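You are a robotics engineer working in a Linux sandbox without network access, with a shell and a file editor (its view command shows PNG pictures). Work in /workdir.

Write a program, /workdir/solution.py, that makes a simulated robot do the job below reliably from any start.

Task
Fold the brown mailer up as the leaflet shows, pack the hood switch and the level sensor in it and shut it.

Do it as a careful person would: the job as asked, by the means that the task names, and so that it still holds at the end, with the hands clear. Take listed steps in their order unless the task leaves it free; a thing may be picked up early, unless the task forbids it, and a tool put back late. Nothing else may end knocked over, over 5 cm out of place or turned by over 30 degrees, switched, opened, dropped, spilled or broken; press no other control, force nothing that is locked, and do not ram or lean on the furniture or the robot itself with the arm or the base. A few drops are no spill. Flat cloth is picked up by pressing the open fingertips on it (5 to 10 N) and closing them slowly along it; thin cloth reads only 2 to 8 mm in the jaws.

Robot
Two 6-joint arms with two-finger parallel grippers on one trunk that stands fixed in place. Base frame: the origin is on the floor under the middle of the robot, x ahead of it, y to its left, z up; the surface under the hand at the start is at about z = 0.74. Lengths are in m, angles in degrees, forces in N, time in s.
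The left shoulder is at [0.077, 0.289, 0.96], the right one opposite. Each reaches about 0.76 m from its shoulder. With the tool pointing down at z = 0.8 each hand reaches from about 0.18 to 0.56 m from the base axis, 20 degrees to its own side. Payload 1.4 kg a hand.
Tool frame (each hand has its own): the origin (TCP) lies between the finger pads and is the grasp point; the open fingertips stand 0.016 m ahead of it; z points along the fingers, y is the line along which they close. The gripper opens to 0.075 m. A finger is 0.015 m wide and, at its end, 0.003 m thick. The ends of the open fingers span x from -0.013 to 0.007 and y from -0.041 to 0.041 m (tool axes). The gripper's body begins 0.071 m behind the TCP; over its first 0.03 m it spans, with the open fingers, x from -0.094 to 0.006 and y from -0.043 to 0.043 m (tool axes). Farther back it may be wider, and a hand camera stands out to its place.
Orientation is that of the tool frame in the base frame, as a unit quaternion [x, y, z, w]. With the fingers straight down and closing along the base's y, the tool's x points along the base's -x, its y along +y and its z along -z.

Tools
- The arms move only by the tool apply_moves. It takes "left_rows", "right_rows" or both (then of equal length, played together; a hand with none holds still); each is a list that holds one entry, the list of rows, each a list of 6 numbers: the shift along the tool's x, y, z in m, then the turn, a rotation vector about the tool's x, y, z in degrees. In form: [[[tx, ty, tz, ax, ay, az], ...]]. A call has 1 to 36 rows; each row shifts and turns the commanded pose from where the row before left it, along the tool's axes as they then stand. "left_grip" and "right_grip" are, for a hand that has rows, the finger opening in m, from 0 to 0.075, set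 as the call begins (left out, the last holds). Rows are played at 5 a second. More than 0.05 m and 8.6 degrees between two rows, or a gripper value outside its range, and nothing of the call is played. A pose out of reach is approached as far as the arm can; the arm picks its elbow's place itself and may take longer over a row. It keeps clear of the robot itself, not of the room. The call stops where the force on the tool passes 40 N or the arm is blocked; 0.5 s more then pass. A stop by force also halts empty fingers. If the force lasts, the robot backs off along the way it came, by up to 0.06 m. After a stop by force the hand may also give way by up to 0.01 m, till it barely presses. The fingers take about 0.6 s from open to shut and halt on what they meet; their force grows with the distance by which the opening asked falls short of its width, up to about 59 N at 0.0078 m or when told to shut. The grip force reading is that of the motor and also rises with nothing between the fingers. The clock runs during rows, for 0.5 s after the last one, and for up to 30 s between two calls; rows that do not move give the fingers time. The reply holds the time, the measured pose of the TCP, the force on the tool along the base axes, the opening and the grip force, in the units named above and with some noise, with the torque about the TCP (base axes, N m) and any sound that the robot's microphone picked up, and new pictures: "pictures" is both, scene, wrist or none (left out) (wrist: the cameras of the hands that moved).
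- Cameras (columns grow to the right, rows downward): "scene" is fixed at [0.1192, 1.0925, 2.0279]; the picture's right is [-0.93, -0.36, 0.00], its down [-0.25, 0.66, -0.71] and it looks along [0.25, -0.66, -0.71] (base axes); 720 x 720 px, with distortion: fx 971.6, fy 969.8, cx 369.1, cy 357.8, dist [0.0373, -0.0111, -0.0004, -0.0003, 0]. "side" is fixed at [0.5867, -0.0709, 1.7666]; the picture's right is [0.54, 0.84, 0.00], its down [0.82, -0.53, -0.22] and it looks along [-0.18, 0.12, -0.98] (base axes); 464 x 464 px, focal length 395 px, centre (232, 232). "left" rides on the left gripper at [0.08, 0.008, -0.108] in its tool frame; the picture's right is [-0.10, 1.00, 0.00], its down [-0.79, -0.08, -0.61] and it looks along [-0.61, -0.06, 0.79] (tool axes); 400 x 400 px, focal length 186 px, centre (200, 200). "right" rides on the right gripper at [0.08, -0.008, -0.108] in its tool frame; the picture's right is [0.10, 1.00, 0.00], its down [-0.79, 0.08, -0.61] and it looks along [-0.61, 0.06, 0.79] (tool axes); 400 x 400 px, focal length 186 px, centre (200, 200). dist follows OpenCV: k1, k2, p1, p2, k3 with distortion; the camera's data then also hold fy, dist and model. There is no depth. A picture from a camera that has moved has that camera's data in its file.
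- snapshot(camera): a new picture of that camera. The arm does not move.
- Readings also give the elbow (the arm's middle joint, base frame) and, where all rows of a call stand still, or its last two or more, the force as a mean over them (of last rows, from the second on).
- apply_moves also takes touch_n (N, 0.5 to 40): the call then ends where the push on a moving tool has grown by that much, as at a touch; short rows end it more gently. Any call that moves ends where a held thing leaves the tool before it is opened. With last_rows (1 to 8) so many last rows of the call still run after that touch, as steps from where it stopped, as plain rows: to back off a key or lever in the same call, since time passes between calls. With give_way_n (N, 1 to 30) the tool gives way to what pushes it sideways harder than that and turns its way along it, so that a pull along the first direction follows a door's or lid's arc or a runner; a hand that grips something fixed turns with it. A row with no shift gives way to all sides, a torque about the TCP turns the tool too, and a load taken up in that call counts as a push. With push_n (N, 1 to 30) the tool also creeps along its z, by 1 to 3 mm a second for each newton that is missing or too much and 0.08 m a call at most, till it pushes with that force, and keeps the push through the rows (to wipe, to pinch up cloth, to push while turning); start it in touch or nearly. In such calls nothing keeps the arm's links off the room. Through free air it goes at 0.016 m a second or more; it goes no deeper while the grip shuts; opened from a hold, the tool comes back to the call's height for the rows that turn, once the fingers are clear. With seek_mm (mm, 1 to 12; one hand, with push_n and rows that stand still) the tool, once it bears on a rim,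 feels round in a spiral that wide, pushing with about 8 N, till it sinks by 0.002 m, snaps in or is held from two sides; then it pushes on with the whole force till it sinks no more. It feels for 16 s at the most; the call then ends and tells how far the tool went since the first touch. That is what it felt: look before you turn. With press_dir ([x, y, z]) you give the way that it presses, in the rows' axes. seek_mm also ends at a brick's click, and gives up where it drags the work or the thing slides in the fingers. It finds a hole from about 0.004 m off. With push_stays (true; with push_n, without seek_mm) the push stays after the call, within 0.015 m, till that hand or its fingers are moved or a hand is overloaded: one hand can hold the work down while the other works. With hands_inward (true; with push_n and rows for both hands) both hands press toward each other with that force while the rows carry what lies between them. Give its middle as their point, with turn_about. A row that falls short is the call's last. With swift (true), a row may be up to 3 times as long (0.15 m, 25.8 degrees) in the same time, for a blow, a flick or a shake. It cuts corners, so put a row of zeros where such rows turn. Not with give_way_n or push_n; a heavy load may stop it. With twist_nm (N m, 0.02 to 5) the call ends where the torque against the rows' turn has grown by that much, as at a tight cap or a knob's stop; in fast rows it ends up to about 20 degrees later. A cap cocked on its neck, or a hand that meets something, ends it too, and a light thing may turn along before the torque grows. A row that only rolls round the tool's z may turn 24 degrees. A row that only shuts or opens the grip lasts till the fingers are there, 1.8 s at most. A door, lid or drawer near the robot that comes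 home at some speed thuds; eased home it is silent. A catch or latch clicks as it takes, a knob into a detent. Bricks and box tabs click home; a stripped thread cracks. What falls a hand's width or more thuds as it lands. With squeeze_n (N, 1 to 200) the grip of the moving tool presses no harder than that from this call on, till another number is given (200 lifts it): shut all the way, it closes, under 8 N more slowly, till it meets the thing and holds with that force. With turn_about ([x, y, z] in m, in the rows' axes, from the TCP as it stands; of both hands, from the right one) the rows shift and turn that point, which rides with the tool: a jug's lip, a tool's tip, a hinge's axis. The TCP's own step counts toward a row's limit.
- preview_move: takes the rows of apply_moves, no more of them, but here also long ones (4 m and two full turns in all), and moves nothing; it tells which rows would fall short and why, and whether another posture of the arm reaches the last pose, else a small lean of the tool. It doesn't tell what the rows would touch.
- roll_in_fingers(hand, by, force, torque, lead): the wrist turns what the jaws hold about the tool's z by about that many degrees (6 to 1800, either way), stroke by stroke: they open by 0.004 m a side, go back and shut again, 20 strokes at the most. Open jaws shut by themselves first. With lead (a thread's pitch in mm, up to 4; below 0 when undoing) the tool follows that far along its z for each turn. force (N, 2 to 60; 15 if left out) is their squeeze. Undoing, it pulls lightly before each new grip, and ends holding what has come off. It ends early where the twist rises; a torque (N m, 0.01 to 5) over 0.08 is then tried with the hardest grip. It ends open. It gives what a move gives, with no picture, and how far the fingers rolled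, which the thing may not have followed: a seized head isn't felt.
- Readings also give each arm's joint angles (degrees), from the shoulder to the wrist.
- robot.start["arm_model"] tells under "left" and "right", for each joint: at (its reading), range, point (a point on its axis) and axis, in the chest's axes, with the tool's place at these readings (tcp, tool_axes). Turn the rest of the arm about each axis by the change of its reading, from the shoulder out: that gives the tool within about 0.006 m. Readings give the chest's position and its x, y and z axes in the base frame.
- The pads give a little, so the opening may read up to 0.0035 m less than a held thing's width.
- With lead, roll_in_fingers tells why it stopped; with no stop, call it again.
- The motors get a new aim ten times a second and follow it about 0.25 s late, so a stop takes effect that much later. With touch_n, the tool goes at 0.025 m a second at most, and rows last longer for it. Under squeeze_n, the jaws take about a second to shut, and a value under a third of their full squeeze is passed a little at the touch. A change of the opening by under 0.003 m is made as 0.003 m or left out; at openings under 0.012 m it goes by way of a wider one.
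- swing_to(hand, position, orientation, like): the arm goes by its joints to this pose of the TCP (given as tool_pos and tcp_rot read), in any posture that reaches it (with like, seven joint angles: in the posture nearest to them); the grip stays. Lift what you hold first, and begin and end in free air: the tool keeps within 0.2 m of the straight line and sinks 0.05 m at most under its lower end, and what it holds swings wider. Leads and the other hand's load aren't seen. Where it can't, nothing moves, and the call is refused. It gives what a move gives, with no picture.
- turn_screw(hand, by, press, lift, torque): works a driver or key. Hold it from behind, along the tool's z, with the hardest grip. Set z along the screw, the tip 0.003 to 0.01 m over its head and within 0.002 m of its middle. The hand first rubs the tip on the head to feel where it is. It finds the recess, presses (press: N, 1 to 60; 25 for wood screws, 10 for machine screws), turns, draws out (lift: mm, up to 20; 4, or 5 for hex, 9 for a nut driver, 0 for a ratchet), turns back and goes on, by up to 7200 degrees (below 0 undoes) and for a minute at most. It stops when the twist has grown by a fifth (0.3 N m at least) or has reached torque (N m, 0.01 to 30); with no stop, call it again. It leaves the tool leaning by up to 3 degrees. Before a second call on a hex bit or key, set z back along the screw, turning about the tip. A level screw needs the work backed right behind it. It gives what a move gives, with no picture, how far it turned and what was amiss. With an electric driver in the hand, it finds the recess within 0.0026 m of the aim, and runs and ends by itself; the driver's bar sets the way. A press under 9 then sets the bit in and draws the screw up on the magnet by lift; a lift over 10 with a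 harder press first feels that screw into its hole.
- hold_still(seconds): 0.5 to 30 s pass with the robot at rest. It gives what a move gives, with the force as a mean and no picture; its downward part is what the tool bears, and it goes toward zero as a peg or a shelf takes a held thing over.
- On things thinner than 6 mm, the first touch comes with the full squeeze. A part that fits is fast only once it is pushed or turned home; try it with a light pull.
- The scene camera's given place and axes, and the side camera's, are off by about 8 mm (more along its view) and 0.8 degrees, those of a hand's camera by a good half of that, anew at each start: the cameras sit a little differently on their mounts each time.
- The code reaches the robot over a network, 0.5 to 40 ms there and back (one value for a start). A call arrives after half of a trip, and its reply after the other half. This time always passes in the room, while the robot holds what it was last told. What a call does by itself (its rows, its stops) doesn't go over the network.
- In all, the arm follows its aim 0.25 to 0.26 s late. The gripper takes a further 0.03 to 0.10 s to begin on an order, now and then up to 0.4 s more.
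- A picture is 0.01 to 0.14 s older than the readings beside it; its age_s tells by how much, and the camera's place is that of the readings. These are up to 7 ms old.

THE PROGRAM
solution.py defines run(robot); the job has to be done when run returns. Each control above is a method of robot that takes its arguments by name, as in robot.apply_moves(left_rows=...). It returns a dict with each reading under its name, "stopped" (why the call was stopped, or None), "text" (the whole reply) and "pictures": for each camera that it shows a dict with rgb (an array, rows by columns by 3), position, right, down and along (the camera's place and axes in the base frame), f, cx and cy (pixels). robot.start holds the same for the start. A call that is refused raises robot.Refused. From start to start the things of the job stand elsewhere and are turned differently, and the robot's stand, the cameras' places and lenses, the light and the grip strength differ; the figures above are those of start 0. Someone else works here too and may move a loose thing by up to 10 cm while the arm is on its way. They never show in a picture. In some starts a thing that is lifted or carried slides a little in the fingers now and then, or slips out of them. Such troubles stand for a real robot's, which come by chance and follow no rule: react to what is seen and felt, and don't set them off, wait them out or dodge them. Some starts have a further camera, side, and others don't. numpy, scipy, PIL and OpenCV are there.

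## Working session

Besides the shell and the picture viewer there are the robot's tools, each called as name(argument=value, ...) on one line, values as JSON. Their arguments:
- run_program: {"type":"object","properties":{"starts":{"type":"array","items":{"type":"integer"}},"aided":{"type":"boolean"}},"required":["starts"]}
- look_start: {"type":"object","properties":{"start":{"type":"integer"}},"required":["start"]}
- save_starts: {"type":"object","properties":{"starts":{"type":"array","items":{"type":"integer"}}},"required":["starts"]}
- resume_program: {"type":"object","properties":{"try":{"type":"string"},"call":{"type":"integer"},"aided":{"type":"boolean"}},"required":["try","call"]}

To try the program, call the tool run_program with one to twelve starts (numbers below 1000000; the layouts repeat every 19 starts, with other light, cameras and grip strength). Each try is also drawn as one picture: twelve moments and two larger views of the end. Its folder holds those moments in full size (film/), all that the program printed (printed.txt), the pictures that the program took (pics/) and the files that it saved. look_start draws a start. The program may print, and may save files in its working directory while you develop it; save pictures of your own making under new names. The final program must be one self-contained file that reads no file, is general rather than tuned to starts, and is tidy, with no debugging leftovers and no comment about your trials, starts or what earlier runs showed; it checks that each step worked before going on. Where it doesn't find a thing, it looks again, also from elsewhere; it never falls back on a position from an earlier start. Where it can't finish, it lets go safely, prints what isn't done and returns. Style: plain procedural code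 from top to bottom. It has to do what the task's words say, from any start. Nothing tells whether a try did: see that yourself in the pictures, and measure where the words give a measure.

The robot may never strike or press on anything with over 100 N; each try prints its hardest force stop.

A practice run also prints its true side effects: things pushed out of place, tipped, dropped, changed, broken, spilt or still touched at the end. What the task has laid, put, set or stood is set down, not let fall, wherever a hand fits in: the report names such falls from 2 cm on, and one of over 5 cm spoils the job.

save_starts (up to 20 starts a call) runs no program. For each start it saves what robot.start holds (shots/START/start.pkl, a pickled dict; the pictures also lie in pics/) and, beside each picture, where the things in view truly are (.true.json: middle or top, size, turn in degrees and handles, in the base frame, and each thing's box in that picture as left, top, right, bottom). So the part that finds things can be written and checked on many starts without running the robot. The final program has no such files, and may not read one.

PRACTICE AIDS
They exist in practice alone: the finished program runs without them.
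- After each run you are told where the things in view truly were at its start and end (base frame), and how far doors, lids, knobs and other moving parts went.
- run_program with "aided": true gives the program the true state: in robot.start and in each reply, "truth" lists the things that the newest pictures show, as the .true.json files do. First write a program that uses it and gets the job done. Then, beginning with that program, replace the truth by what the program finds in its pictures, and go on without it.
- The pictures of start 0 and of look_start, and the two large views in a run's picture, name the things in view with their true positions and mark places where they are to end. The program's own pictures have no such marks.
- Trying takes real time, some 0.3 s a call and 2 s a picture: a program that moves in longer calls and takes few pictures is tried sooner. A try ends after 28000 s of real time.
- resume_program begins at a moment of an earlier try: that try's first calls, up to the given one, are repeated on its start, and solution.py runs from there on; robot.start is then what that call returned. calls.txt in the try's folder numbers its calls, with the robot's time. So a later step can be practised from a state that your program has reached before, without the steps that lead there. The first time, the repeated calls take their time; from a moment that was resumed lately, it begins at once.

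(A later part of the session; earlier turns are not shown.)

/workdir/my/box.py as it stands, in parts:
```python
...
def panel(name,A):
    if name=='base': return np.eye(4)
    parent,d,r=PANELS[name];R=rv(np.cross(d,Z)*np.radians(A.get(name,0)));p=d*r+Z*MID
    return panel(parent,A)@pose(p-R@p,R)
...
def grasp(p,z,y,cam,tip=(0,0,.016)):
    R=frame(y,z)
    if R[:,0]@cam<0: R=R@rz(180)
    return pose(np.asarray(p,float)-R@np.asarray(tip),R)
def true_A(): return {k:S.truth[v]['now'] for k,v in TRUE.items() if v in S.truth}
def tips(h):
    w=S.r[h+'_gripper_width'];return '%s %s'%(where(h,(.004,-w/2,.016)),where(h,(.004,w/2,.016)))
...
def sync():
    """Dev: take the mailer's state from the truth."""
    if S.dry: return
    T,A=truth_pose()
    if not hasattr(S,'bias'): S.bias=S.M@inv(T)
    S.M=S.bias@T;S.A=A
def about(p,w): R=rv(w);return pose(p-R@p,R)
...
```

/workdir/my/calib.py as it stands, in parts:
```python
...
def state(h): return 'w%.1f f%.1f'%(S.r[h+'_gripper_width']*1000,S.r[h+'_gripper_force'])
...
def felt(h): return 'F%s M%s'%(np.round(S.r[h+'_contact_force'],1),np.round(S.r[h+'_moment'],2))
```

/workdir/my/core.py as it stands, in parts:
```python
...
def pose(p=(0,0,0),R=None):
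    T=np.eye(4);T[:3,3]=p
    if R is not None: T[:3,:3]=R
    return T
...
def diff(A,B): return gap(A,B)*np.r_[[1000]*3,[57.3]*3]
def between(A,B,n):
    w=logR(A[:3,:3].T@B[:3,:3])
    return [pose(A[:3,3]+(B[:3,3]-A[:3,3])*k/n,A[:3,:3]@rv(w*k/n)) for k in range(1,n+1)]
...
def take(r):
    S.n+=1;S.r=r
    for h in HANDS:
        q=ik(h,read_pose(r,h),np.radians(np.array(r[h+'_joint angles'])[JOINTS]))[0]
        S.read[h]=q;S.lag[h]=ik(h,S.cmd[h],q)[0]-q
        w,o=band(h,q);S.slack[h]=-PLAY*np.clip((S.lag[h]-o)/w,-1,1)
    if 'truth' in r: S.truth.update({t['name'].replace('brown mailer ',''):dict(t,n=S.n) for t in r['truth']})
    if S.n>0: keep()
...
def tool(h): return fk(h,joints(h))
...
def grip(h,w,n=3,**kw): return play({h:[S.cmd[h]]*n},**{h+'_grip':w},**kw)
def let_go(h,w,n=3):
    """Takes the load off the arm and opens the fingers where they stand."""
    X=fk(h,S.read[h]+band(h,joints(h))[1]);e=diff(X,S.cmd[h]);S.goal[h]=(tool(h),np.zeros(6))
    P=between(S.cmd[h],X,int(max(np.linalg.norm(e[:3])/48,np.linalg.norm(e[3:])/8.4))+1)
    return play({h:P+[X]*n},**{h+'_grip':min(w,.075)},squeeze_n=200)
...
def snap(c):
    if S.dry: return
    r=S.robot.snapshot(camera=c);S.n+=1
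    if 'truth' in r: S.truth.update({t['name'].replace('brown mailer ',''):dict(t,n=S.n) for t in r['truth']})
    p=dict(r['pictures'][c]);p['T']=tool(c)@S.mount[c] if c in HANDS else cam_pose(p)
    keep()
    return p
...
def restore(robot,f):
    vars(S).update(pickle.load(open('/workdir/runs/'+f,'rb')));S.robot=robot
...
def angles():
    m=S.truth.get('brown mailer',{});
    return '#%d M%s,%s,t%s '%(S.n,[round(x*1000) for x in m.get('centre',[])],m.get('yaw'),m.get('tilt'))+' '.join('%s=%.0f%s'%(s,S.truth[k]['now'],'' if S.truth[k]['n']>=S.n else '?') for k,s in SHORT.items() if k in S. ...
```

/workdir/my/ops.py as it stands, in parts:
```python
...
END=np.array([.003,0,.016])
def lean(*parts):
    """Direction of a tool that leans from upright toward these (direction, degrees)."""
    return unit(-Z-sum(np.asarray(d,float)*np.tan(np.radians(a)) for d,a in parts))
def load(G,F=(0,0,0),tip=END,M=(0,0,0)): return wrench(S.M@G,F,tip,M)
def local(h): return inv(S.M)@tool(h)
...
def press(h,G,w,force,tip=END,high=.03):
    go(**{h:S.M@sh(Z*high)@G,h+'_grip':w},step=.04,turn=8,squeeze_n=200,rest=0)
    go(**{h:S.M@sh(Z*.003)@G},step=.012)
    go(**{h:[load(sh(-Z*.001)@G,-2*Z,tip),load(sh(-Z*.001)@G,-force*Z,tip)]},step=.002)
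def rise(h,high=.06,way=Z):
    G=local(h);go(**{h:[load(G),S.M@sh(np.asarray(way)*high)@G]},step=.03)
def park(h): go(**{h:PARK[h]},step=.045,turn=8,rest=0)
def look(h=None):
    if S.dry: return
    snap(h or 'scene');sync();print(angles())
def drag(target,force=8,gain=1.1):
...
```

```bash
cd /workdir; cat > my/steps.py <<'E'
from ops import *
KEEP=.6;BEND=.0105
def note(*a):
    if not S.dry: print(*a,angles().split(',t')[-1])
def wait(t):
    if not S.dry: take(S.robot.hold_still(seconds=t))
def expect(name,a):
    if S.dry: S.A[name]=a
def nip(h,name,v,R,c,room,roll,top,force=18,squeeze=12,hold=3):
    parent,d,r=PANELS[name];k=np.cross(d,Z);a0=S.A.get(name,0);out=Y*SIDE[h]
    w=min(.075,(c+R*cs(a0)[0]+room)/cs(roll)[0]);p=d*(r-c)+out*v+Z*.002
    G=grasp(p+d*w/2,lean((out,14)),d,out,(.004,0,.016));tip=tf(inv(G),p)
    T=lambda a: about(p,k*np.radians(a))@G
    F=lambda a: load(T(a),-force*Z,tip,k*BEND*.5*max(0,a-roll+a0*.3)*1.2)
    press(h,T(roll),w,force,tip,.02+R*cs(a0)[1]*2);note('pressed',tips(h))
    grip(h,0.03,n=7,squeeze_n=squeeze);note(state(h),tips(h))
    for b in np.linspace(roll,top,7)[1:].reshape(3,2):
        go(**{h:[F(a) for a in b]},turn=8,rest=0);note(tips(h),state(h))
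    wait(hold);note('held',tips(h),state(h))
    back=roll+(top-roll)*.55
    go(**{h:F(back)},turn=5)
    let_go(h,S.r[h+'_gripper_width']+.006)
    B=local(h);go(**{h:[S.M@B@sh(-Z*.02),S.M@sh(Z*.07)@T(back/2)]},rest=0)
def ear_grasp(h,name,t=42,r=.023,v=.112):
    d=PANELS[name][1];out=Y*SIDE[h]
    return grasp(d*(.049+r)+out*v+Z*MID,-d-out*np.tan(np.radians(t)),Z,out)
def bend(h,name,start,top,goal=None,squeeze=40,hold=7):
    d=PANELS[name][1];G=ear_grasp(h,name);a0=S.A[name];k=np.cross(d,Z)
    T=lambda a: panel(name,{name:a})@G
    tip=tf(inv(G),d*.049+Y*SIDE[h]*.085+Z*MID)
    n=panel(name,S.A)[:3,2];mid=sh(tf(T(a0),END)-tf(T(start),END)+n*.006)@T(start)
    go(**{h:S.M@mid@sh(-Z*.05),h+'_grip':.03},step=.04,turn=8,squeeze_n=200,rest=0)
    go(**{h:S.M@mid},step=.012);note('in')
    go(**{h:S.M@T(start),h+'_grip':0},step=.004,rest=5,squeeze_n=squeeze);note(state(h))
    M0=S.M
    def F(a,rest):
        if goal is not None and rest is None: S.M=([M0]+between(M0,goal,100))[int(np.clip((a-start)/(115-start),0,1)*100)]
        m=BEND*max(0,a*.48 if rest is None else a-rest)
        return load(T(a),-Z*(2+m*11),tip,k*m)
    a=start
    for b in(80,100,120,135,top):
        go(**{h:[F(c,None) for c in np.linspace(a,b,7)[1:]]},turn=6);a=b
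        note(b,diff(tool(h),S.M@T(b)).round(0),state(h),angles().split(' ')[1:4])
    go(**{h:F(top,top*KEEP-4)});wait(hold);note('held')
    if not S.dry: snap('scene')
    go(**{h:[F(c,top*KEEP) for c in np.linspace(top,top*KEEP+3,10)[1:]]},turn=6);note('back')
    let_go(h,.025);B=local(h)
    go(**{h:S.M@B@sh(-Z*.05)},step=.015,rest=0);expect(name,top*KEEP)
E
cat > solution.py <<'E'
import sys; sys.path.insert(0,'/workdir/my')
from steps import *
def run(robot):
    restore(robot,'006_start13/state_24.pkl');S.A={};sync();h='left'
    drag(pose([.33,-.10,.74],rz(15)));park('right');look(h)
    nip(h,'back',.097,.053,.010,.004,-2,24);expect('back',14);look(h)
    nip(h,'back',.101,.053,.018,.002,5,34);expect('back',28);look(h)
if __name__=='__main__': dry(run)
E
python3 solution.py | tail -3
```

```text
left margins [115.  72.  55.  28.  62.  86.] shelf 38
right margins [136.  91.  47.  24.  78.  77.] shelf 59
```

resume_program(try="runs/006_start13", call=24, aided=true)

```text
start 13: the program ran to its end; ended at 88 s after 31 calls; force stops 0; side effects: none; picture: runs/033_start13/film.png
truly, at the start (base frame, m): brown mailer middle [0.34, -0.037, 0.741], turned -93.0 degrees; hood switch middle [0.396, 0.359, 0.748], turned -58.0 degrees; brown mailer inside top [0.344, -0.037, 0.743], turned -93.0 degrees; level sensor middle [0.442, -0.24, 0.748], turned -94.0 degrees; brown mailer right wall top middle [0.332, -0.184, 0.741], turned to -0.0 degrees (shut 90.0, open 0.0); brown mailer right outer wall middle [0.334, -0.153, 0.741], turned to -0.0 degrees (shut 90.0, open 0.0); brown mailer right inner wall middle [0.331, -0.214, 0.741], turned to -0.0 degrees (shut 90.0, open 0.0); brown mailer right back ear middle [0.409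, -0.147, 0.741], turned to 0.0 degrees (shut 90.0, open 0.0); brown mailer right front ear middle [0.259, -0.139, 0.741], turned to -0.0 degrees (shut 90.0, open 0.0); brown mailer right lid wing middle [0.486, -0.142, 0.741], turned to 0.0 degrees (shut 90.0, open 0.0); brown mailer back wall middle [0.417, -0.041, 0.741], turned to -0.0 degrees (shut 90.0, open 0.0); brown mailer left front ear middle [0.271, 0.073, 0.741], turned to -0.0 degrees (shut 90.0, open 0.0); brown mailer front wall middle [0.264, -0.033, 0.741], turned to 0.0 degrees (shut 90.0, open 0.0); brown mailer left outer wall middle [0.346, 0.079, 0.741], turned to -0.0 degrees (shut 90.0, open 0.0); brown mailer left wall top middle [0.348, 0.11, 0.741], turned to -0.0 degrees (shut 90.0, open 0.0); brown mailer left inner wall middle [0.349, 0.139, 0.741], turned to -0.0 degrees (shut 90.0, open 0.0)
truly, at the end (base frame, m): brown mailer middle [0.333, -0.094, 0.742], turned -79.0 degrees; hood switch middle [0.396, 0.359, 0.748], turned -58.0 degrees; brown mailer inside top [0.337, -0.093, 0.743], turned -79.0 degrees; level sensor middle [0.442, -0.24, 0.748], turned -94.0 degrees; brown mailer left back ear middle [0.387, 0.024, 0.742], turned to 1.3 degrees (shut 90.0, open 0.0); brown mailer left outer wall middle [0.311, 0.02, 0.741], turned to 0.0 degrees (shut 90.0, open 0.0); brown mailer left wall top middle [0.305, 0.05, 0.742], turned to 0.1 degrees (shut 90.0, open 0.0); brown mailer left lid wing middle [0.464, 0.03, 0.742], turned to 0.0 degrees (shut 90.0, open 0.0); brown mailer back wall middle [0.409, -0.079, 0.742], turned to -0.0 degrees (shut 90.0, open 0.0); brown mailer left inner wall middle [0.3, 0.08, 0.742], turned to 0.0 degrees (shut 90.0, open 0.0); brown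 mailer lid middle [0.482, -0.065, 0.742], turned to 0.1 degrees (shut 90.0, open 0.0); brown mailer left front ear middle [0.239, -0.004, 0.742], turned to 0.0 degrees (shut 90.0, open 0.0); brown mailer front wall middle [0.258, -0.108, 0.742], turned to 0.0 degrees (shut 90.0, open 0.0); brown mailer tuck flap middle [0.552, -0.052, 0.742], turned to -0.0 degrees (shut 90.0, open 0.0); brown mailer right inner wall middle [0.367, -0.268, 0.742], turned to -0.0 degrees (shut 90.0, open 0.0); brown mailer right back ear middle [0.427, -0.184, 0.742], turned to 0.0 degrees (shut 90.0, open 0.0)
truly, parts that move: brown mailer right wall top turns from 90 (shut) to 0 (open) degrees: -0 at the start, -0 to -0 on the way, 0 at the end; brown mailer right outer wall turns from 90 (shut) to 0 (open) degrees: -0 at the start, -0 to -0 on the way, -0 at the end; brown mailer right inner wall turns from 90 (shut) to 0 (open) degrees: -0 at the start, -0 to -0 on the way, -0 at the end; brown mailer right back ear turns from 90 (shut) to 0 (open) degrees: 0 at the start, 0 to 0 on the way, 0 at the end; brown mailer right front ear turns from 90 (shut) to 0 (open) degrees: -0 at the start, -0 to -0 on the way, 0 at the end; brown mailer right lid wing turns from 90 (shut) to 0 (open) degrees: 0 at the start, 0 to 0 on the way, 0 at the end; brown mailer back wall turns from 90 (shut) to 0 (open) degrees: -0 at the start, -0 to 0.5 on the way, -0 at the end; brown mailer left front ear turns from 90 (shut) to 0 (open) degrees: -0 at the start, -0 to -0 on the way, 0 at the end
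#31 M[330, -96, 742],-78.0,t0 
pressed [37.1 99.   0.9] [104.3  98.7  -1.6] 0 
w62.6 f13.7 [37.8 98.6  0.9] [100.4  99.7  -1.7] 0 B=0
[38.8 98.4  2.5] [98.6 98.4  8.8] w60.1 f0.0 0 lbe=1
[40.3 97.9  2.8] [84.  97.4 13.6] w45.0 f0.2 0 lbe=1
[41.8 97.9  3.3] [71.2 97.2 15.2] w31.7 f0.0 0 lbe=1
held [42.1 98.   3.6] [71.4 97.5 15.6] w31.7 f0.1 0 lbe=1
#43 M[331, -94, 742],-79.0,t0 lbe=1
pressed [ 29.7 103.4   0.4] [102.2 103.3   6.1] 0 lbe=1
w31.0 f2.4 [ 33.5 102.1   0.9] [ 64.5 101.4   1.7] 0 lbe=1
[ 33.7 101.2   2.4] [ 63.7 100.5   8.6] w30.6 f0.1 0 lbe=1
[ 32.9 100.7   3.4] [61.4 99.8 14.5] w30.6 f0.0 0 lbe=1
[ 32.6 100.7   3.9] [58.5 99.8 19.3] w30.2 f0.1 0 lbe=1
held [ 32.8 100.6   4.1] [58.7 99.8 19.6] w30.2 f0.0 0 lbe=1
#55 M[333, -94, 742],-79.0,t0 lbe=1
```

```bash
cd /workdir; sed -n 30,44p runs/033_start13/calls.txt | cut -c1-60; cat > solution.py <<'E'
import sys; sys.path.insert(0,'/workdir/my')
from steps import *
def run(robot):
    restore(robot,'033_start13/st/35.pkl');h='left';name='back';v=.097;c=.01;force=18;roll=-2
    parent,d,r=PANELS[name];k=np.cross(d,Z);out=Y*SIDE[h]
    w=.067;p=d*(r-c)+out*v+Z*.002
    G=grasp(p+d*w/2,lean((out,14)),d,out,(.004,0,.016));tip=tf(inv(G),p)
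    T=lambda a: about(p,k*np.radians(a))@G
    snap(h)
    for a in(-1.5,-1,-.5,0,1,2,3,5):
        go(left=load(T(a),-force*Z,tip),rest=2);A=true_A();print(a,tips(h),state(h),A['back'],A['left back ear'],diff(local(h),T(a)).round(1),felt(h))
        if a in(0,2):snap(h)
E
```

```text
30 45.6 s apply_moves
31 45.6 s snapshot
32 46.8 s apply_moves
33 48.0 s apply_moves
34 50.3 s apply_moves
35 57.0 s apply_moves
36 58.0 s apply_moves
37 58.9 s apply_moves
38 59.8 s apply_moves
39 63.3 s hold_still
40 64.8 s apply_moves
41 66.4 s apply_moves
42 67.7 s apply_moves
43 67.7 s snapshot
44 68.9 s apply_moves
```

resume_program(try="runs/033_start13", call=35, aided=true)

```text
start 13: the program ran to its end; ended at 66 s after 11 calls; force stops 0; side effects: returns box left back ear is still touched; returns box left side is still touched; picture: runs/034_start13/film.png
truly, at the start (base frame, m): brown mailer middle [0.34, -0.037, 0.741], turned -93.0 degrees; hood switch middle [0.396, 0.359, 0.748], turned -58.0 degrees; brown mailer inside top [0.344, -0.037, 0.743], turned -93.0 degrees; level sensor middle [0.442, -0.24, 0.748], turned -94.0 degrees; brown mailer right wall top middle [0.332, -0.184, 0.741], turned to -0.0 degrees (shut 90.0, open 0.0); brown mailer right outer wall middle [0.334, -0.153, 0.741], turned to -0.0 degrees (shut 90.0, open 0.0); brown mailer right inner wall middle [0.331, -0.214, 0.741], turned to -0.0 degrees (shut 90.0, open 0.0); brown mailer right back ear middle [0.409, -0.147, 0.741], turned to 0.0 degrees (shut 90.0, open 0.0); brown mailer right front ear middle [0.259, -0.139, 0.741], turned to -0.0 degrees (shut 90.0, open 0.0); brown mailer right lid wing middle [0.486, -0.142, 0.741], turned to 0.0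 degrees (shut 90.0, open 0.0); brown mailer back wall middle [0.417, -0.041, 0.741], turned to -0.0 degrees (shut 90.0, open 0.0); brown mailer left front ear middle [0.271, 0.073, 0.741], turned to -0.0 degrees (shut 90.0, open 0.0); brown mailer front wall middle [0.264, -0.033, 0.741], turned to 0.0 degrees (shut 90.0, open 0.0); brown mailer left outer wall middle [0.346, 0.079, 0.741], turned to -0.0 degrees (shut 90.0, open 0.0); brown mailer left wall top middle [0.348, 0.11, 0.741], turned to -0.0 degrees (shut 90.0, open 0.0); brown mailer left inner wall middle [0.349, 0.139, 0.741], turned to -0.0 degrees (shut 90.0, open 0.0)
truly, at the end (base frame, m): brown mailer middle [0.329, -0.095, 0.742], turned -79.0 degrees; hood switch middle [0.396, 0.359, 0.748], turned -58.0 degrees; brown mailer inside top [0.333, -0.095, 0.743], turned -79.0 degrees; level sensor middle [0.442, -0.24, 0.748], turned -94.0 degrees; brown mailer left back ear middle [0.381, 0.023, 0.746], turned to 0.2 degrees (shut 90.0, open 0.0); brown mailer left outer wall middle [0.306, 0.018, 0.741], turned to 0.0 degrees (shut 90.0, open 0.0); brown mailer left lid wing middle [0.457, 0.029, 0.757], turned to 0.0 degrees (shut 90.0, open 0.0); brown mailer left wall top middle [0.3, 0.049, 0.741], turned to 0.1 degrees (shut 90.0, open 0.0); brown mailer back wall middle [0.404, -0.08, 0.746], turned to 8.9 degrees (shut 90.0, open 0.0); brown mailer left inner wall middle [0.294, 0.078, 0.742], turned to 0.0 degrees (shut 90.0, open 0.0); brown mailer lid middle [0.476, -0.066, 0.757], turned to -0.0 degrees (shut 90.0, open 0.0); brown mailer left front ear middle [0.234, -0.006, 0.742], turned to 0.0 degrees (shut 90.0, open 0.0); brown mailer front wall middle [0.254, -0.11,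 0.742], turned to 0.0 degrees (shut 90.0, open 0.0); brown mailer tuck flap middle [0.545, -0.052, 0.768], turned to -0.0 degrees (shut 90.0, open 0.0); brown mailer right back ear middle [0.423, -0.184, 0.746], turned to 0.0 degrees (shut 90.0, open 0.0); brown mailer right lid wing middle [0.496, -0.16, 0.757], turned to 0.0 degrees (shut 90.0, open 0.0)
truly, parts that move: brown mailer right wall top turns from 90 (shut) to 0 (open) degrees: -0 at the start, -0 to -0 on the way, 0 at the end; brown mailer right outer wall turns from 90 (shut) to 0 (open) degrees: -0 at the start, -0 to -0 on the way, -0 at the end; brown mailer right inner wall turns from 90 (shut) to 0 (open) degrees: -0 at the start, -0 to -0 on the way, 0 at the end; brown mailer right back ear turns from 90 (shut) to 0 (open) degrees: 0 at the start, 0 to 0 on the way, 0 at the end; brown mailer right front ear turns from 90 (shut) to 0 (open) degrees: -0 at the start, -0 to -0 on the way, 0 at the end; brown mailer right lid wing turns from 90 (shut) to 0 (open) degrees: 0 at the start, 0 to 0 on the way, 0 at the end; brown mailer back wall turns from 90 (shut) to 0 (open) degrees: -0 at the start, -0 to 8.9 on the way, 8.9 at the end; brown mailer left front ear turns from 90 (shut) to 0 (open) degrees: -0 at the start, -0 to -0 on the way, 0 at the end
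-1.5 [39.4 99.   2.3] [102.  100.2   0.2] w62.6 f12.6 0.8 -0.1 [-1.7  2.5  0.1  0.4  0.4  1. ] F[ 3.9 -5.4 14. ] M[0.   0.72 0.22]
-1 [39.3 98.7  2.2] [101.8  99.5   0.9] w62.6 f11.8 1.7 0.1 [-1.9  2.   0.1  0.1  0.2  0.7] F[ 4.9 -4.  14.3] M[-0.11  0.85  0.23]
-0.5 [38.6 98.6  1. ] [101.2  99.5  -0.4] w62.6 f12.7 1.4 0.5 [-2.4  1.9 -1.4  0.6  0.8  0.8] F[-4.8  5.5 20.9] M[-0.34  0.81  0.14]
0 [38.9 98.3  2.2] [101.2  98.8   2.2] w62.3 f11.3 2.9 0.4 [-2.4  1.4  0.2  0.4  0.1  0.5] F[ 4.9 -3.8 15. ] M[-0.12  0.9   0.21]
1 [39.1 98.5  2.3] [101.4  98.9   3.1] w62.3 f12.4 4.1 0.2 [-2.2  1.7  0.1  0.2  0.3  0.4] F[ 5.5 -3.6 14.2] M[-0.14  0.86  0.14]
2 [39.1 98.5  2.4] [101.4  98.8   4.4] w62.3 f11.5 5.4 -0.2 [-2.2  1.7  0.2 -0.2  0.2  0.2] F[ 5.5 -3.7 14.9] M[-0.12  0.9   0.2 ]
3 [39.  98.7  1.8] [101.3  98.8   4.1] w62.3 f11.6 5.9 0.1 [-2.1  1.7 -0.8  0.1  0.8  0.1] F[-3.6  4.3 17.7] M[-0.28  0.88  0.13]
5 [38.9 98.1  2.4] [101.   98.3   7.4] w62.3 f10.4 8.9 0.2 [-2.3  1.2 -0.  -0.   0.4  0.2] F[ 5.2 -3.5 14.6] M[-0.07  0.94 -0.14]
```

```bash
cd /workdir; python3 - <<'E'
s=open('my/steps.py').read()
s=s.replace("go(**{h:[F(a) for a in b]},turn=8,rest=0);note(tips(h),state(h))","go(**{h:[F(a) for a in b]},turn=1.5,rest=1);note(tips(h),state(h))")
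s=s.replace("grip(h,0.03,n=7,squeeze_n=squeeze)","grip(h,0.03,n=3,squeeze_n=squeeze)")
open('my/steps.py','w').write(s)
E
cat > solution.py <<'E'
import sys; sys.path.insert(0,'/workdir/my')
from steps import *
def run(robot):
    restore(robot,'033_start13/st/31.pkl');sync();h='left'
    nip(h,'back',.097,.053,.008,.004,-2,22,20,14);expect('back',14);look(h)
    if S.A['back']<8: return
    nip(h,'back',.101,.053,.018,.002,5,34,20,12);expect('back',28);look(h)
if __name__=='__main__': dry(run)
E
python3 solution.py | tail -3
```

```text
left margins [125.  69.  46.  45.  75.  60.] shelf 62
```

resume_program(try="runs/033_start13", call=31, aided=true)

```text
start 13: the program ran to its end; ended at 71 s after 12 calls; force stops 0; side effects: none; picture: runs/035_start13/film.png
truly, at the start (base frame, m): brown mailer middle [0.34, -0.037, 0.741], turned -93.0 degrees; hood switch middle [0.396, 0.359, 0.748], turned -58.0 degrees; brown mailer inside top [0.344, -0.037, 0.743], turned -93.0 degrees; level sensor middle [0.442, -0.24, 0.748], turned -94.0 degrees; brown mailer right wall top middle [0.332, -0.184, 0.741], turned to -0.0 degrees (shut 90.0, open 0.0); brown mailer right outer wall middle [0.334, -0.153, 0.741], turned to -0.0 degrees (shut 90.0, open 0.0); brown mailer right inner wall middle [0.331, -0.214, 0.741], turned to -0.0 degrees (shut 90.0, open 0.0); brown mailer right back ear middle [0.409, -0.147, 0.741], turned to 0.0 degrees (shut 90.0, open 0.0); brown mailer right front ear middle [0.259, -0.139, 0.741], turned to -0.0 degrees (shut 90.0, open 0.0); brown mailer right lid wing middle [0.486, -0.142, 0.741], turned to 0.0 degrees (shut 90.0, open 0.0); brown mailer back wall middle [0.417, -0.041, 0.741], turned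 to -0.0 degrees (shut 90.0, open 0.0); brown mailer left front ear middle [0.271, 0.073, 0.741], turned to -0.0 degrees (shut 90.0, open 0.0); brown mailer front wall middle [0.264, -0.033, 0.741], turned to 0.0 degrees (shut 90.0, open 0.0); brown mailer left outer wall middle [0.346, 0.079, 0.741], turned to -0.0 degrees (shut 90.0, open 0.0); brown mailer left wall top middle [0.348, 0.11, 0.741], turned to -0.0 degrees (shut 90.0, open 0.0); brown mailer left inner wall middle [0.349, 0.139, 0.741], turned to -0.0 degrees (shut 90.0, open 0.0)
truly, at the end (base frame, m): brown mailer middle [0.332, -0.095, 0.742], turned -78.0 degrees; hood switch middle [0.396, 0.359, 0.748], turned -58.0 degrees; brown mailer inside top [0.336, -0.094, 0.743], turned -78.0 degrees; level sensor middle [0.442, -0.24, 0.748], turned -94.0 degrees; brown mailer left back ear middle [0.383, 0.024, 0.742], turned to 0.0 degrees (shut 90.0, open 0.0); brown mailer left outer wall middle [0.307, 0.018, 0.742], turned to -0.0 degrees (shut 90.0, open 0.0); brown mailer left lid wing middle [0.46, 0.032, 0.742], turned to 0.0 degrees (shut 90.0, open 0.0); brown mailer left wall top middle [0.301, 0.048, 0.742], turned to 0.1 degrees (shut 90.0, open 0.0); brown mailer back wall middle [0.407, -0.079, 0.742], turned to 0.0 degrees (shut 90.0, open 0.0); brown mailer left inner wall middle [0.294, 0.078, 0.742], turned to 0.0 degrees (shut 90.0, open 0.0); brown mailer lid middle [0.48, -0.063, 0.742], turned to 0.2 degrees (shut 90.0, open 0.0); brown mailer left front ear middle [0.236, -0.007, 0.742], turned to 0.1 degrees (shut 90.0, open 0.0); brown mailer tuck flap middle [0.549, -0.048, 0.742], turned to -0.0 degrees (shut 90.0, open 0.0); brown mailer front wall middle [0.257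, -0.111, 0.742], turned to 0.0 degrees (shut 90.0, open 0.0); brown mailer right inner wall middle [0.369, -0.268, 0.742], turned to -0.0 degrees (shut 90.0, open 0.0); brown mailer right back ear middle [0.428, -0.183, 0.742], turned to 0.0 degrees (shut 90.0, open 0.0)
truly, parts that move: brown mailer right wall top turns from 90 (shut) to 0 (open) degrees: -0 at the start, -0 to -0 on the way, 0 at the end; brown mailer right outer wall turns from 90 (shut) to 0 (open) degrees: -0 at the start, -0 to -0 on the way, -0 at the end; brown mailer right inner wall turns from 90 (shut) to 0 (open) degrees: -0 at the start, -0 to -0 on the way, -0 at the end; brown mailer right back ear turns from 90 (shut) to 0 (open) degrees: 0 at the start, 0 to 0 on the way, 0 at the end; brown mailer right front ear turns from 90 (shut) to 0 (open) degrees: -0 at the start, -0 to -0 on the way, 0 at the end; brown mailer right lid wing turns from 90 (shut) to 0 (open) degrees: 0 at the start, 0 to 0 on the way, 0 at the end; brown mailer back wall turns from 90 (shut) to 0 (open) degrees: -0 at the start, -0 to 0.5 on the way, 0 at the end; brown mailer left front ear turns from 90 (shut) to 0 (open) degrees: -0 at the start, -0 to 0.1 on the way, 0.1 at the end
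pressed [39.4 98.3  1.3] [104.5  98.1  -0.8] 0 
w60.8 f14.6 [40.1 98.6  1.4] [100.9  99.1  -1.1] 0 B=0
[42.9 98.6  1.9] [83.5 98.6  5.4] w40.7 f0.1 0 
[43.5 98.5  2.4] [74.5 98.1  8.9] w31.7 f0.0 0 
[43.4 98.   3. ] [72.8 97.3 13.7] w31.3 f0.1 0 
held [43.5 98.1  3. ] [72.9 97.5 13.7] w31.3 f0.0 0 
#43 M[332, -95, 742],-78.0,t0
```

```bash
cd /workdir; cat > solution.py <<'E'
import sys; sys.path.insert(0,'/workdir/my')
from steps import *
def trial(h,t,roll,squeeze,force,turn,c=.008,v=.097,R=.053,name='back'):
    parent,d,r=PANELS[name];k=np.cross(d,Z);out=Y*SIDE[h]
    w=c+R+.004;p=d*(r-c)+out*v+Z*.002
    G=grasp(p+d*w/2,lean((out,t)),d,out,(.004,0,.016));tip=tf(inv(G),p)
    T=lambda a: about(p,k*np.radians(a))@G
    F=lambda a: load(T(a),-force*Z,tip)
    press(h,T(roll),w,force,tip,.01)
    grip(h,0.03,n=2,squeeze_n=squeeze);a=(tips(h),state(h))
    go(**{h:F(1.5)},turn=turn,rest=1)
    print((t,roll,squeeze,force,turn),*a,'->',state(h),true_A()['back'])
    go(**{h:F(-1)},turn=2,rest=0)
    let_go(h,w+.003,1);rise(h,.06);snap(h);sync()
def run(robot):
    restore(robot,'033_start13/st/31.pkl');sync();h='left'
    for x in((14,-2,14,20,1.5),(14,-2,7,20,1.5),(14,-4,14,20,1.5),(14,-2,14,20,.4),(0,-2,14,20,1.5),(0,-2,7,20,1.5),(0,-4,10,20,1.5),(-8,-3,10,20,1.5),(6,-3,10,20,1.5),(14,-4,9,12,1.5),(14,-2,14,20,1.5)): trial(h,*x)
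if __name__=='__main__': dry(run)
E
python3 solution.py | tail -1
```

```text
left margins [125.  53.  57.  18.  74.  60.] shelf 96
```

resume_program(try="runs/033_start13", call=31, aided=true)

```text
start 13: the program ran to its end; ended at 218 s after 99 calls; force stops 0; side effects: none; picture: runs/036_start13/film.png
truly, at the start (base frame, m): brown mailer middle [0.34, -0.037, 0.741], turned -93.0 degrees; hood switch middle [0.396, 0.359, 0.748], turned -58.0 degrees; brown mailer inside top [0.344, -0.037, 0.743], turned -93.0 degrees; level sensor middle [0.442, -0.24, 0.748], turned -94.0 degrees; brown mailer right wall top middle [0.332, -0.184, 0.741], turned to -0.0 degrees (shut 90.0, open 0.0); brown mailer right outer wall middle [0.334, -0.153, 0.741], turned to -0.0 degrees (shut 90.0, open 0.0); brown mailer right inner wall middle [0.331, -0.214, 0.741], turned to -0.0 degrees (shut 90.0, open 0.0); brown mailer right back ear middle [0.409, -0.147, 0.741], turned to 0.0 degrees (shut 90.0, open 0.0); brown mailer right front ear middle [0.259, -0.139, 0.741], turned to -0.0 degrees (shut 90.0, open 0.0); brown mailer right lid wing middle [0.486, -0.142, 0.741], turned to 0.0 degrees (shut 90.0, open 0.0); brown mailer back wall middle [0.417, -0.041, 0.741], turned to -0.0 degrees (shut 90.0, open 0.0); brown mailer left front ear middle [0.271, 0.073, 0.741], turned to -0.0 degrees (shut 90.0, open 0.0); brown mailer front wall middle [0.264, -0.033, 0.741], turned to 0.0 degrees (shut 90.0, open 0.0); brown mailer left outer wall middle [0.346, 0.079, 0.741], turned to -0.0 degrees (shut 90.0, open 0.0); brown mailer left wall top middle [0.348, 0.11, 0.741], turned to -0.0 degrees (shut 90.0, open 0.0); brown mailer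 left inner wall middle [0.349, 0.139, 0.741], turned to -0.0 degrees (shut 90.0, open 0.0)
truly, at the end (base frame, m): brown mailer middle [0.342, -0.092, 0.742], turned -83.0 degrees; hood switch middle [0.396, 0.359, 0.748], turned -58.0 degrees; brown mailer inside top [0.346, -0.091, 0.743], turned -83.0 degrees; level sensor middle [0.443, -0.24, 0.748], turned -95.0 degrees; brown mailer left back ear middle [0.404, 0.022, 0.742], turned to 0.8 degrees (shut 90.0, open 0.0); brown mailer left lid wing middle [0.481, 0.022, 0.742], turned to 0.0 degrees (shut 90.0, open 0.0); brown mailer left outer wall middle [0.329, 0.023, 0.741], turned to 0.0 degrees (shut 90.0, open 0.0); brown mailer left wall top middle [0.325, 0.054, 0.742], turned to 0.1 degrees (shut 90.0, open 0.0); brown mailer back wall middle [0.418, -0.083, 0.742], turned to 0.0 degrees (shut 90.0, open 0.0); brown mailer left inner wall middle [0.322, 0.084, 0.742], turned to 0.0 degrees (shut 90.0, open 0.0); brown mailer lid middle [0.492, -0.074, 0.742], turned to 0.0 degrees (shut 90.0, open 0.0); brown mailer left front ear middle [0.255, 0.005, 0.742], turned to 0.1 degrees (shut 90.0, open 0.0); brown mailer tuck flap middle [0.563, -0.066, 0.742], turned to -0.0 degrees (shut 90.0, open 0.0); brown mailer front wall middle [0.266, -0.101, 0.742], turned to 0.0 degrees (shut 90.0, open 0.0); brown mailer right inner wall middle [0.362, -0.268, 0.742], turned to -0.0 degrees (shut 90.0, open 0.0); brown mailer right back ear middle [0.429, -0.189, 0.742], turned to -0.0 degrees (shut 90.0, open 0.0)
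truly, parts that move: brown mailer right wall top turns from 90 (shut) to 0 (open) degrees: -0 at the start, -0 to -0 on the way, -0 at the end; brown mailer right outer wall turns from 90 (shut) to 0 (open) degrees: -0 at the start, -0 to -0 on the way, -0 at the end; brown mailer right inner wall turns from 90 (shut) to 0 (open) degrees: -0 at the start, -0 to -0 on the way, -0 at the end; brown mailer right back ear turns from 90 (shut) to 0 (open) degrees: 0 at the start, -0.5 to 0 on the way, -0 at the end; brown mailer right front ear turns from 90 (shut) to 0 (open) degrees: -0 at the start, -0 to -0 on the way, 0 at the end; brown mailer right lid wing turns from 90 (shut) to 0 (open) degrees: 0 at the start, 0 to 0 on the way, 0 at the end; brown mailer back wall turns from 90 (shut) to 0 (open) degrees: -0 at the start, -0 to 6.2 on the way, 0 at the end; brown mailer left front ear turns from 90 (shut) to 0 (open) degrees: -0 at the start, -0 to 0.1 on the way, 0.1 at the end
(14, -2, 14, 20, 1.5) [40.4 98.3  0.5] [100.5  98.7  -2.1] w60.1 f12.8 -> w60.1 f12.6 4.5
(14, -2, 7, 20, 1.5) [41.1 98.9  0.5] [101.8  99.8  -2.2] w60.8 f11.2 -> w60.8 f9.5 2.8
(14, -4, 14, 20, 1.5) [45.8 98.9  0.6] [103.8  99.   -2.1] w58.0 f12.7 -> w57.6 f11.0 5.6
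(14, -2, 14, 20, 0.4) [42.8 98.   0.8] [102.5  97.8  -1.7] w59.8 f11.5 -> w59.8 f11.0 4.9
(0, -2, 14, 20, 1.5) [40.8 98.8  0.6] [101.5  99.3  -2.4] w60.8 f11.7 -> w60.5 f11.3 4.4
(0, -2, 7, 20, 1.5) [41.2 96.1  0.8] [103.   96.1  -1.7] w61.9 f5.5 -> w49.0 f0.7 0.0
(0, -4, 10, 20, 1.5) [53.3 95.6  1.1] [106.2  94.7   0.5] w52.9 f7.4 -> w31.7 f0.7 0.0
(-8, -3, 10, 20, 1.5) [41.4 96.2  1.6] [104.   96.1  -1.2] w62.6 f7.7 -> w49.7 f0.1 0.1
(6, -3, 10, 20, 1.5) [42.2 96.   0.7] [103.4  96.7  -2.2] w61.2 f10.3 -> w60.8 f9.4 5.2
(14, -4, 9, 12, 1.5) [50.8 98.2  1.3] [103.   97.9  -1.3] w52.2 f12.2 -> w51.5 f8.5 6.2
(14, -2, 14, 20, 1.5) [42.3 97.1  0.8] [103.4  97.4  -1.9] w61.2 f11.1 -> w60.8 f10.7 5.2
```

```bash
cd /workdir; python3 - <<'E'
s=open('my/steps.py').read()
s=s.replace("force=18,squeeze=12,hold=3):","force=18,squeeze=12,hold=3,turn=.8,t=10):")
s=s.replace("lean((out,14))","lean((out,t))")
s=s.replace("turn=1.5,rest=1);note(tips(h),state(h))","turn=turn,rest=1);note(tips(h),state(h),felt(h))")
s=s.replace("np.linspace(roll,top,7)[1:].reshape(3,2)","np.linspace(roll,top,9)[1:].reshape(4,2)")
open('my/steps.py','w').write(s)
E
cat > solution.py <<'E'
import sys; sys.path.insert(0,'/workdir/my')
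from steps import *
def run(robot):
    restore(robot,'033_start13/st/31.pkl');sync();h='left'
    nip(h,'back',.097,.053,.008,.004,-2,20,26,20);expect('back',14);look(h)
    if S.A['back']<6: return
    nip(h,'back',.101,.053,.018,.002,3,36,24,14,turn=2);expect('back',28);look(h)
if __name__=='__main__': dry(run)
E
python3 solution.py | tail -3
```

```text
left margins [124.  67.  48.  42.  72.  61.] shelf 53
```

resume_program(try="runs/033_start13", call=31, aided=true)

```text
start 13: the program ran to its end; ended at 102 s after 26 calls; force stops 0; side effects: none; picture: runs/037_start13/film.png
truly, at the start (base frame, m): brown mailer middle [0.34, -0.037, 0.741], turned -93.0 degrees; hood switch middle [0.396, 0.359, 0.748], turned -58.0 degrees; brown mailer inside top [0.344, -0.037, 0.743], turned -93.0 degrees; level sensor middle [0.442, -0.24, 0.748], turned -94.0 degrees; brown mailer right wall top middle [0.332, -0.184, 0.741], turned to -0.0 degrees (shut 90.0, open 0.0); brown mailer right outer wall middle [0.334, -0.153, 0.741], turned to -0.0 degrees (shut 90.0, open 0.0); brown mailer right inner wall middle [0.331, -0.214, 0.741], turned to -0.0 degrees (shut 90.0, open 0.0); brown mailer right back ear middle [0.409, -0.147, 0.741], turned to 0.0 degrees (shut 90.0, open 0.0); brown mailer right front ear middle [0.259, -0.139, 0.741], turned to -0.0 degrees (shut 90.0, open 0.0); brown mailer right lid wing middle [0.486, -0.142, 0.741], turned to 0.0 degrees (shut 90.0, open 0.0); brown mailer back wall middle [0.417, -0.041, 0.741], turned to -0.0 degrees (shut 90.0, open 0.0); brown mailer left front ear middle [0.271, 0.073, 0.741], turned to -0.0 degrees (shut 90.0, open 0.0); brown mailer front wall middle [0.264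, -0.033, 0.741], turned to 0.0 degrees (shut 90.0, open 0.0); brown mailer left outer wall middle [0.346, 0.079, 0.741], turned to -0.0 degrees (shut 90.0, open 0.0); brown mailer left wall top middle [0.348, 0.11, 0.741], turned to -0.0 degrees (shut 90.0, open 0.0); brown mailer left inner wall middle [0.349, 0.139, 0.741], turned to -0.0 degrees (shut 90.0, open 0.0)
truly, at the end (base frame, m): brown mailer middle [0.331, -0.095, 0.742], turned -79.0 degrees; hood switch middle [0.396, 0.359, 0.748], turned -58.0 degrees; brown mailer inside top [0.335, -0.094, 0.743], turned -79.0 degrees; level sensor middle [0.442, -0.24, 0.748], turned -94.0 degrees; brown mailer left back ear middle [0.384, 0.024, 0.744], turned to 0.2 degrees (shut 90.0, open 0.0); brown mailer left outer wall middle [0.309, 0.019, 0.741], turned to -0.0 degrees (shut 90.0, open 0.0); brown mailer left lid wing middle [0.461, 0.029, 0.751], turned to 0.0 degrees (shut 90.0, open 0.0); brown mailer left wall top middle [0.303, 0.05, 0.742], turned to 0.2 degrees (shut 90.0, open 0.0); brown mailer back wall middle [0.406, -0.08, 0.744], turned to 5.3 degrees (shut 90.0, open 0.0); brown mailer left inner wall middle [0.297, 0.079, 0.742], turned to 0.0 degrees (shut 90.0, open 0.0); brown mailer lid middle [0.479, -0.066, 0.751], turned to -0.1 degrees (shut 90.0, open 0.0); brown mailer left front ear middle [0.237, -0.005, 0.742], turned to 0.1 degrees (shut 90.0, open 0.0); brown mailer front wall middle [0.256, -0.109, 0.742], turned to 0.0 degrees (shut 90.0, open 0.0); brown mailer tuck flap middle [0.549, -0.052, 0.757], turned to -0.0 degrees (shut 90.0, open 0.0); brown mailer right inner wall middle [0.365, -0.268, 0.742], turned to -0.0 degrees (shut 90.0, open 0.0); brown mailer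 right back ear middle [0.425, -0.184, 0.744], turned to 0.0 degrees (shut 90.0, open 0.0)
truly, parts that move: brown mailer right wall top turns from 90 (shut) to 0 (open) degrees: -0 at the start, -0 to -0 on the way, -0 at the end; brown mailer right outer wall turns from 90 (shut) to 0 (open) degrees: -0 at the start, -0 to -0 on the way, -0 at the end; brown mailer right inner wall turns from 90 (shut) to 0 (open) degrees: -0 at the start, -0 to -0 on the way, -0 at the end; brown mailer right back ear turns from 90 (shut) to 0 (open) degrees: 0 at the start, 0 to 0 on the way, 0 at the end; brown mailer right front ear turns from 90 (shut) to 0 (open) degrees: -0 at the start, -0 to -0 on the way, 0 at the end; brown mailer right lid wing turns from 90 (shut) to 0 (open) degrees: 0 at the start, 0 to 0 on the way, 0 at the end; brown mailer back wall turns from 90 (shut) to 0 (open) degrees: -0 at the start, -0 to 20.1 on the way, 5.3 at the end; brown mailer left front ear turns from 90 (shut) to 0 (open) degrees: -0 at the start, -0 to 0.2 on the way, 0.1 at the end
pressed [ 38.2 101.3  -1. ] [103.4 101.1  -3.7] 0 
w60.5 f15.8 [ 38.5 101.3  -1.5] [ 98.9 100.9  -4.5] 0 B=1
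[40.5 99.4  1.1] [100.2  99.9   4.5] w59.8 f16.3 F[ 4.  -2.6 21.1] M[-0.13  1.04  0.  ] 0 B=6
[40.  99.9  1.2] [ 98.4 100.6   9.9] w59.0 f16.2 F[ 3.1 -1.9 20.8] M[-0.12  1.04 -0.03] 0 B=12
[43.  99.9  1.2] [ 96.4 100.4  14.6] w55.1 f11.8 F[ 4.8 -2.4 21.3] M[-0.07  0.92 -0.06] 0 B=17 lbe=5
[50.  99.8  0.9] [ 94.5 100.3  17.3] w47.5 f15.8 F[ 4.7 -1.1 18.5] M[-0.09  0.76 -0.05] 0 B=20 lbe=8
held [50.3 99.2  1.3] [94.9 99.7 17.9] w47.5 f16.0 0 B=20 lbe=8
#44 M[329, -95, 742],-78.0,t0 B=6
pressed [ 29.3 103.8  -0.7] [101.9 103.9   2.8] 0 B=6
w69.8 f13.5 [ 28.9 104.3  -0.3] [ 98.6 104.6   2.5] 0 B=7
[ 31.8 101.6   1.9] [ 82.1 101.9  11.1] w51.1 f0.1 F[ 1.2 -1.5 17.5] M[-0.05  0.74 -0.02] 0 B=5
[ 33.8 101.4   2.5] [ 64.1 101.   11.8] w31.7 f0.1 F[ 1.7 -4.6 18.1] M[ 0.    0.54 -0.12] 0 B=5
[ 33.1 101.7   2.4] [ 61.6 101.   15.5] w31.3 f0.0 F[ 1.4 -4.9 17.1] M[ 0.02  0.43 -0.12] 0 B=5
[ 32.4 101.7   2.3] [ 58.7 101.1  19.2] w31.3 f0.0 F[-0.5 -1.7 19.2] M[ 0.04  0.34 -0.08] 0 B=5
held [ 32.3 101.7   2.3] [ 58.6 101.   19.2] w31.3 f0.0 0 B=5
#57 M[331, -95, 742],-79.0,t0 B=5
```

```bash
cd /workdir; cat > my/steps.py <<'E'
from ops import *
KEEP=.63;YIELD=10
def note(*a):
    if not S.dry: print(*a,angles().split(',t')[-1])
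def wait(t):
    if not S.dry: take(S.robot.hold_still(seconds=t))
def expect(name,a):
    if S.dry: S.A[name]=a
def lift_ear(h,top=34,force=16,squeeze=11):
    out=Y*SIDE[h];k=np.cross(out,Z);p=X*.071+out*.078+Z*.002;w=.057
    G=grasp(p+out*w/2,lean((-X,6)),out,-X,(.004,0,.016));tip=tf(inv(G),p)
    T=lambda a: about(p,k*np.radians(a))@G
    F=lambda a: load(T(a),-force*Z,tip,k*.1*min(1,a/10))
    press(h,T(-2),w,force,tip,.02);note('pressed',tips(h))
    grip(h,0.02,n=3,squeeze_n=squeeze);note(state(h),tips(h))
    for b in np.linspace(-2,top,9)[1:].reshape(4,2):
        go(**{h:[F(a) for a in b]},turn=1.8,rest=0);note(tips(h),state(h))
    wait(1);note('held',tips(h),state(h))
    let_go(h,S.r[h+'_gripper_width']+.016,2)
    go(**{h:[S.M@sh(Z*.015+out*.004)@T(top*.8),S.M@sh(Z*.06)@T(top/3)]},rest=0);expect(h+' back ear',18)
def raise_back(h,top=48,squeeze=25,force=10,t=8):
    out=Y*SIDE[h];k=-Y;p=X*.0515+out*.100+Z*.002;hinge=X*.049+out*.1+Z*MID
    G=grasp(p+X*.025,lean((out,t)),X,out,(.004,0,.016));tip=tf(inv(G),hinge);G=about(p,k*np.radians(-1.5))@G
    T=lambda a: about(hinge,k*np.radians(a))@G
    F=lambda a,m=1: load(T(a),-force*Z,tip,k*m*.38*min(1,a/12))
    press(h,T(0),.059,4,tip,.03);note('pressed',tips(h))
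    grip(h,0.02,n=3,squeeze_n=squeeze);note(state(h),tips(h))
    go(**{h:F(0)},rest=0)
    for b in np.linspace(0,top,9)[1:].reshape(4,2):
        go(**{h:[F(a) for a in b]},turn=2.5,rest=0);note(tips(h),state(h),felt(h))
    wait(4);note('held',tips(h),state(h))
    rest=KEEP*(top-YIELD)
    go(**{h:F(rest+2,0)},turn=4)
    let_go(h,.06,2);B=local(h)
    go(**{h:[S.M@B@sh(-Z*.03),S.M@sh(Z*.08)@T(rest/2)]},rest=0);expect('back',rest)
E
cat > solution.py <<'E'
import sys; sys.path.insert(0,'/workdir/my')
from steps import *
def run(robot):
    restore(robot,'033_start13/st/31.pkl');sync();h='left'
    lift_ear(h);look(h)
    if S.A['left back ear']<8: return
    raise_back(h);look(h);look()
if __name__=='__main__': dry(run)
E
python3 solution.py | tail -3
```

```text
STUCK IK left 0.0223 [ 42.  83.  21.  88. 119.  42.]
left margins [123.  39.  29.   2.  60.  77.] shelf 57
```

resume_program(try="runs/033_start13", call=31, aided=true)

```text
start 13: the program crashed; ended at 61 s after 6 calls; force stops 0; side effects: returns box back is still touched; returns box left back ear is still touched; picture: runs/038_start13/film.png
truly, at the start (base frame, m): brown mailer middle [0.34, -0.037, 0.741], turned -93.0 degrees; hood switch middle [0.396, 0.359, 0.748], turned -58.0 degrees; brown mailer inside top [0.344, -0.037, 0.743], turned -93.0 degrees; level sensor middle [0.442, -0.24, 0.748], turned -94.0 degrees; brown mailer right wall top middle [0.332, -0.184, 0.741], turned to -0.0 degrees (shut 90.0, open 0.0); brown mailer right outer wall middle [0.334, -0.153, 0.741], turned to -0.0 degrees (shut 90.0, open 0.0); brown mailer right inner wall middle [0.331, -0.214, 0.741], turned to -0.0 degrees (shut 90.0, open 0.0); brown mailer right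 back ear middle [0.409, -0.147, 0.741], turned to 0.0 degrees (shut 90.0, open 0.0); brown mailer right front ear middle [0.259, -0.139, 0.741], turned to -0.0 degrees (shut 90.0, open 0.0); brown mailer right lid wing middle [0.486, -0.142, 0.741], turned to 0.0 degrees (shut 90.0, open 0.0); brown mailer back wall middle [0.417, -0.041, 0.741], turned to -0.0 degrees (shut 90.0, open 0.0); brown mailer left front ear middle [0.271, 0.073, 0.741], turned to -0.0 degrees (shut 90.0, open 0.0); brown mailer front wall middle [0.264, -0.033, 0.741], turned to 0.0 degrees (shut 90.0, open 0.0); brown mailer left outer wall middle [0.346, 0.079, 0.741], turned to -0.0 degrees (shut 90.0, open 0.0); brown mailer left wall top middle [0.348, 0.11, 0.741], turned to -0.0 degrees (shut 90.0, open 0.0); brown mailer left inner wall middle [0.349, 0.139, 0.741], turned to -0.0 degrees (shut 90.0, open 0.0)
truly, at the end (base frame, m): brown mailer middle [0.33, -0.096, 0.742], turned -78.0 degrees; hood switch middle [0.396, 0.359, 0.748], turned -58.0 degrees; brown mailer inside top [0.334, -0.095, 0.743], turned -78.0 degrees; level sensor middle [0.442, -0.24, 0.748], turned -94.0 degrees; brown mailer left back ear middle [0.381, 0.022, 0.748], turned to 19.1 degrees (shut 90.0, open 0.0); brown mailer left outer wall middle [0.305, 0.017, 0.742], turned to 0.0 degrees (shut 90.0, open 0.0); brown mailer left lid wing middle [0.457, 0.031, 0.742], turned to 0.1 degrees (shut 90.0, open 0.0); brown mailer left wall top middle [0.299, 0.047, 0.742], turned to 0.0 degrees (shut 90.0, open 0.0); brown mailer back wall middle [0.405, -0.08, 0.741], turned to -0.0 degrees (shut 90.0, open 0.0); brown mailer left inner wall middle [0.292, 0.077, 0.742], turned to -0.0 degrees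 (shut 90.0, open 0.0); brown mailer lid middle [0.478, -0.063, 0.742], turned to 0.0 degrees (shut 90.0, open 0.0); brown mailer left front ear middle [0.234, -0.009, 0.742], turned to 0.0 degrees (shut 90.0, open 0.0); brown mailer front wall middle [0.256, -0.113, 0.742], turned to 0.0 degrees (shut 90.0, open 0.0); brown mailer tuck flap middle [0.548, -0.048, 0.742], turned to -0.0 degrees (shut 90.0, open 0.0); brown mailer right back ear middle [0.426, -0.184, 0.742], turned to 0.0 degrees (shut 90.0, open 0.0); brown mailer right lid wing middle [0.499, -0.158, 0.742], turned to 0.0 degrees (shut 90.0, open 0.0)
truly, parts that move: brown mailer right wall top turns from 90 (shut) to 0 (open) degrees: -0 at the start, -0 to -0 on the way, -0 at the end; brown mailer right outer wall turns from 90 (shut) to 0 (open) degrees: -0 at the start, -0 to -0 on the way, -0 at the end; brown mailer right inner wall turns from 90 (shut) to 0 (open) degrees: -0 at the start, -0 to -0 on the way, -0 at the end; brown mailer right back ear turns from 90 (shut) to 0 (open) degrees: 0 at the start, 0 to 0 on the way, 0 at the end; brown mailer right front ear turns from 90 (shut) to 0 (open) degrees: -0 at the start, -0 to -0 on the way, 0 at the end; brown mailer right lid wing turns from 90 (shut) to 0 (open) degrees: 0 at the start, 0 to 0 on the way, 0 at the end; brown mailer back wall turns from 90 (shut) to 0 (open) degrees: -0 at the start, -0 to -0 on the way, -0 at the end; brown mailer left front ear turns from 90 (shut) to 0 (open) degrees: -0 at the start, -0 to -0 on the way, 0 at the end
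pressed [67.8 81.6  0.1] [ 67.9 138.7  -1. ] 0 
w50.0 f9.3 [67.6 82.1 -0.2] [ 67.5 132.   -1.8] 0 
[69.  81.5  1.3] [ 69.  130.8   7.5] w49.7 f7.4 0 lbe=10
[69.  85.   1.9] [ 69.1 128.2  14.5] w45.0 f8.5 0 lbe=19
Traceback (most recent call last):
  File "solution.py", line 5, in run
    lift_ear(h);look(h)
    ~~~~~~~~^^^
  File "/workdir/my/steps.py", line 17, in lift_ear
    go(**{h:[F(a) for a in b]},turn=1.8,rest=0);note(tips(h),state(h))
    ~~^^^^^^^^^^^^^^^^^^^^^^^^^^^^^^^^^^^^^^^^^
  File "/workdir/my/core.py", line 133, in go
    P={h:aims(h,t if isinstance(t,list) else [t],step,turn) for h,t in(('left',left),('right',right)) if t is not None}
         ~~~~^^^^^^^^^^^^^^^^^^^^^^^^^^^^^^^^^^^^^^^^^^^^^^
  File "/workdir/my/core.py", line 123, in aims
    if err>1e-3: raise Stuck('IK %s %.4f %s'%(h,err,np.degrees(b).round()))
                 ^^^^^^^^^^^^^^^^^^^^^^^^^^^^^^^^^^^^^^^^^^^^^^^^^^^^^^^^^^
core.Stuck: IK left 0.0054 [ 44.  78.  32.  88. 109.  58.]
```

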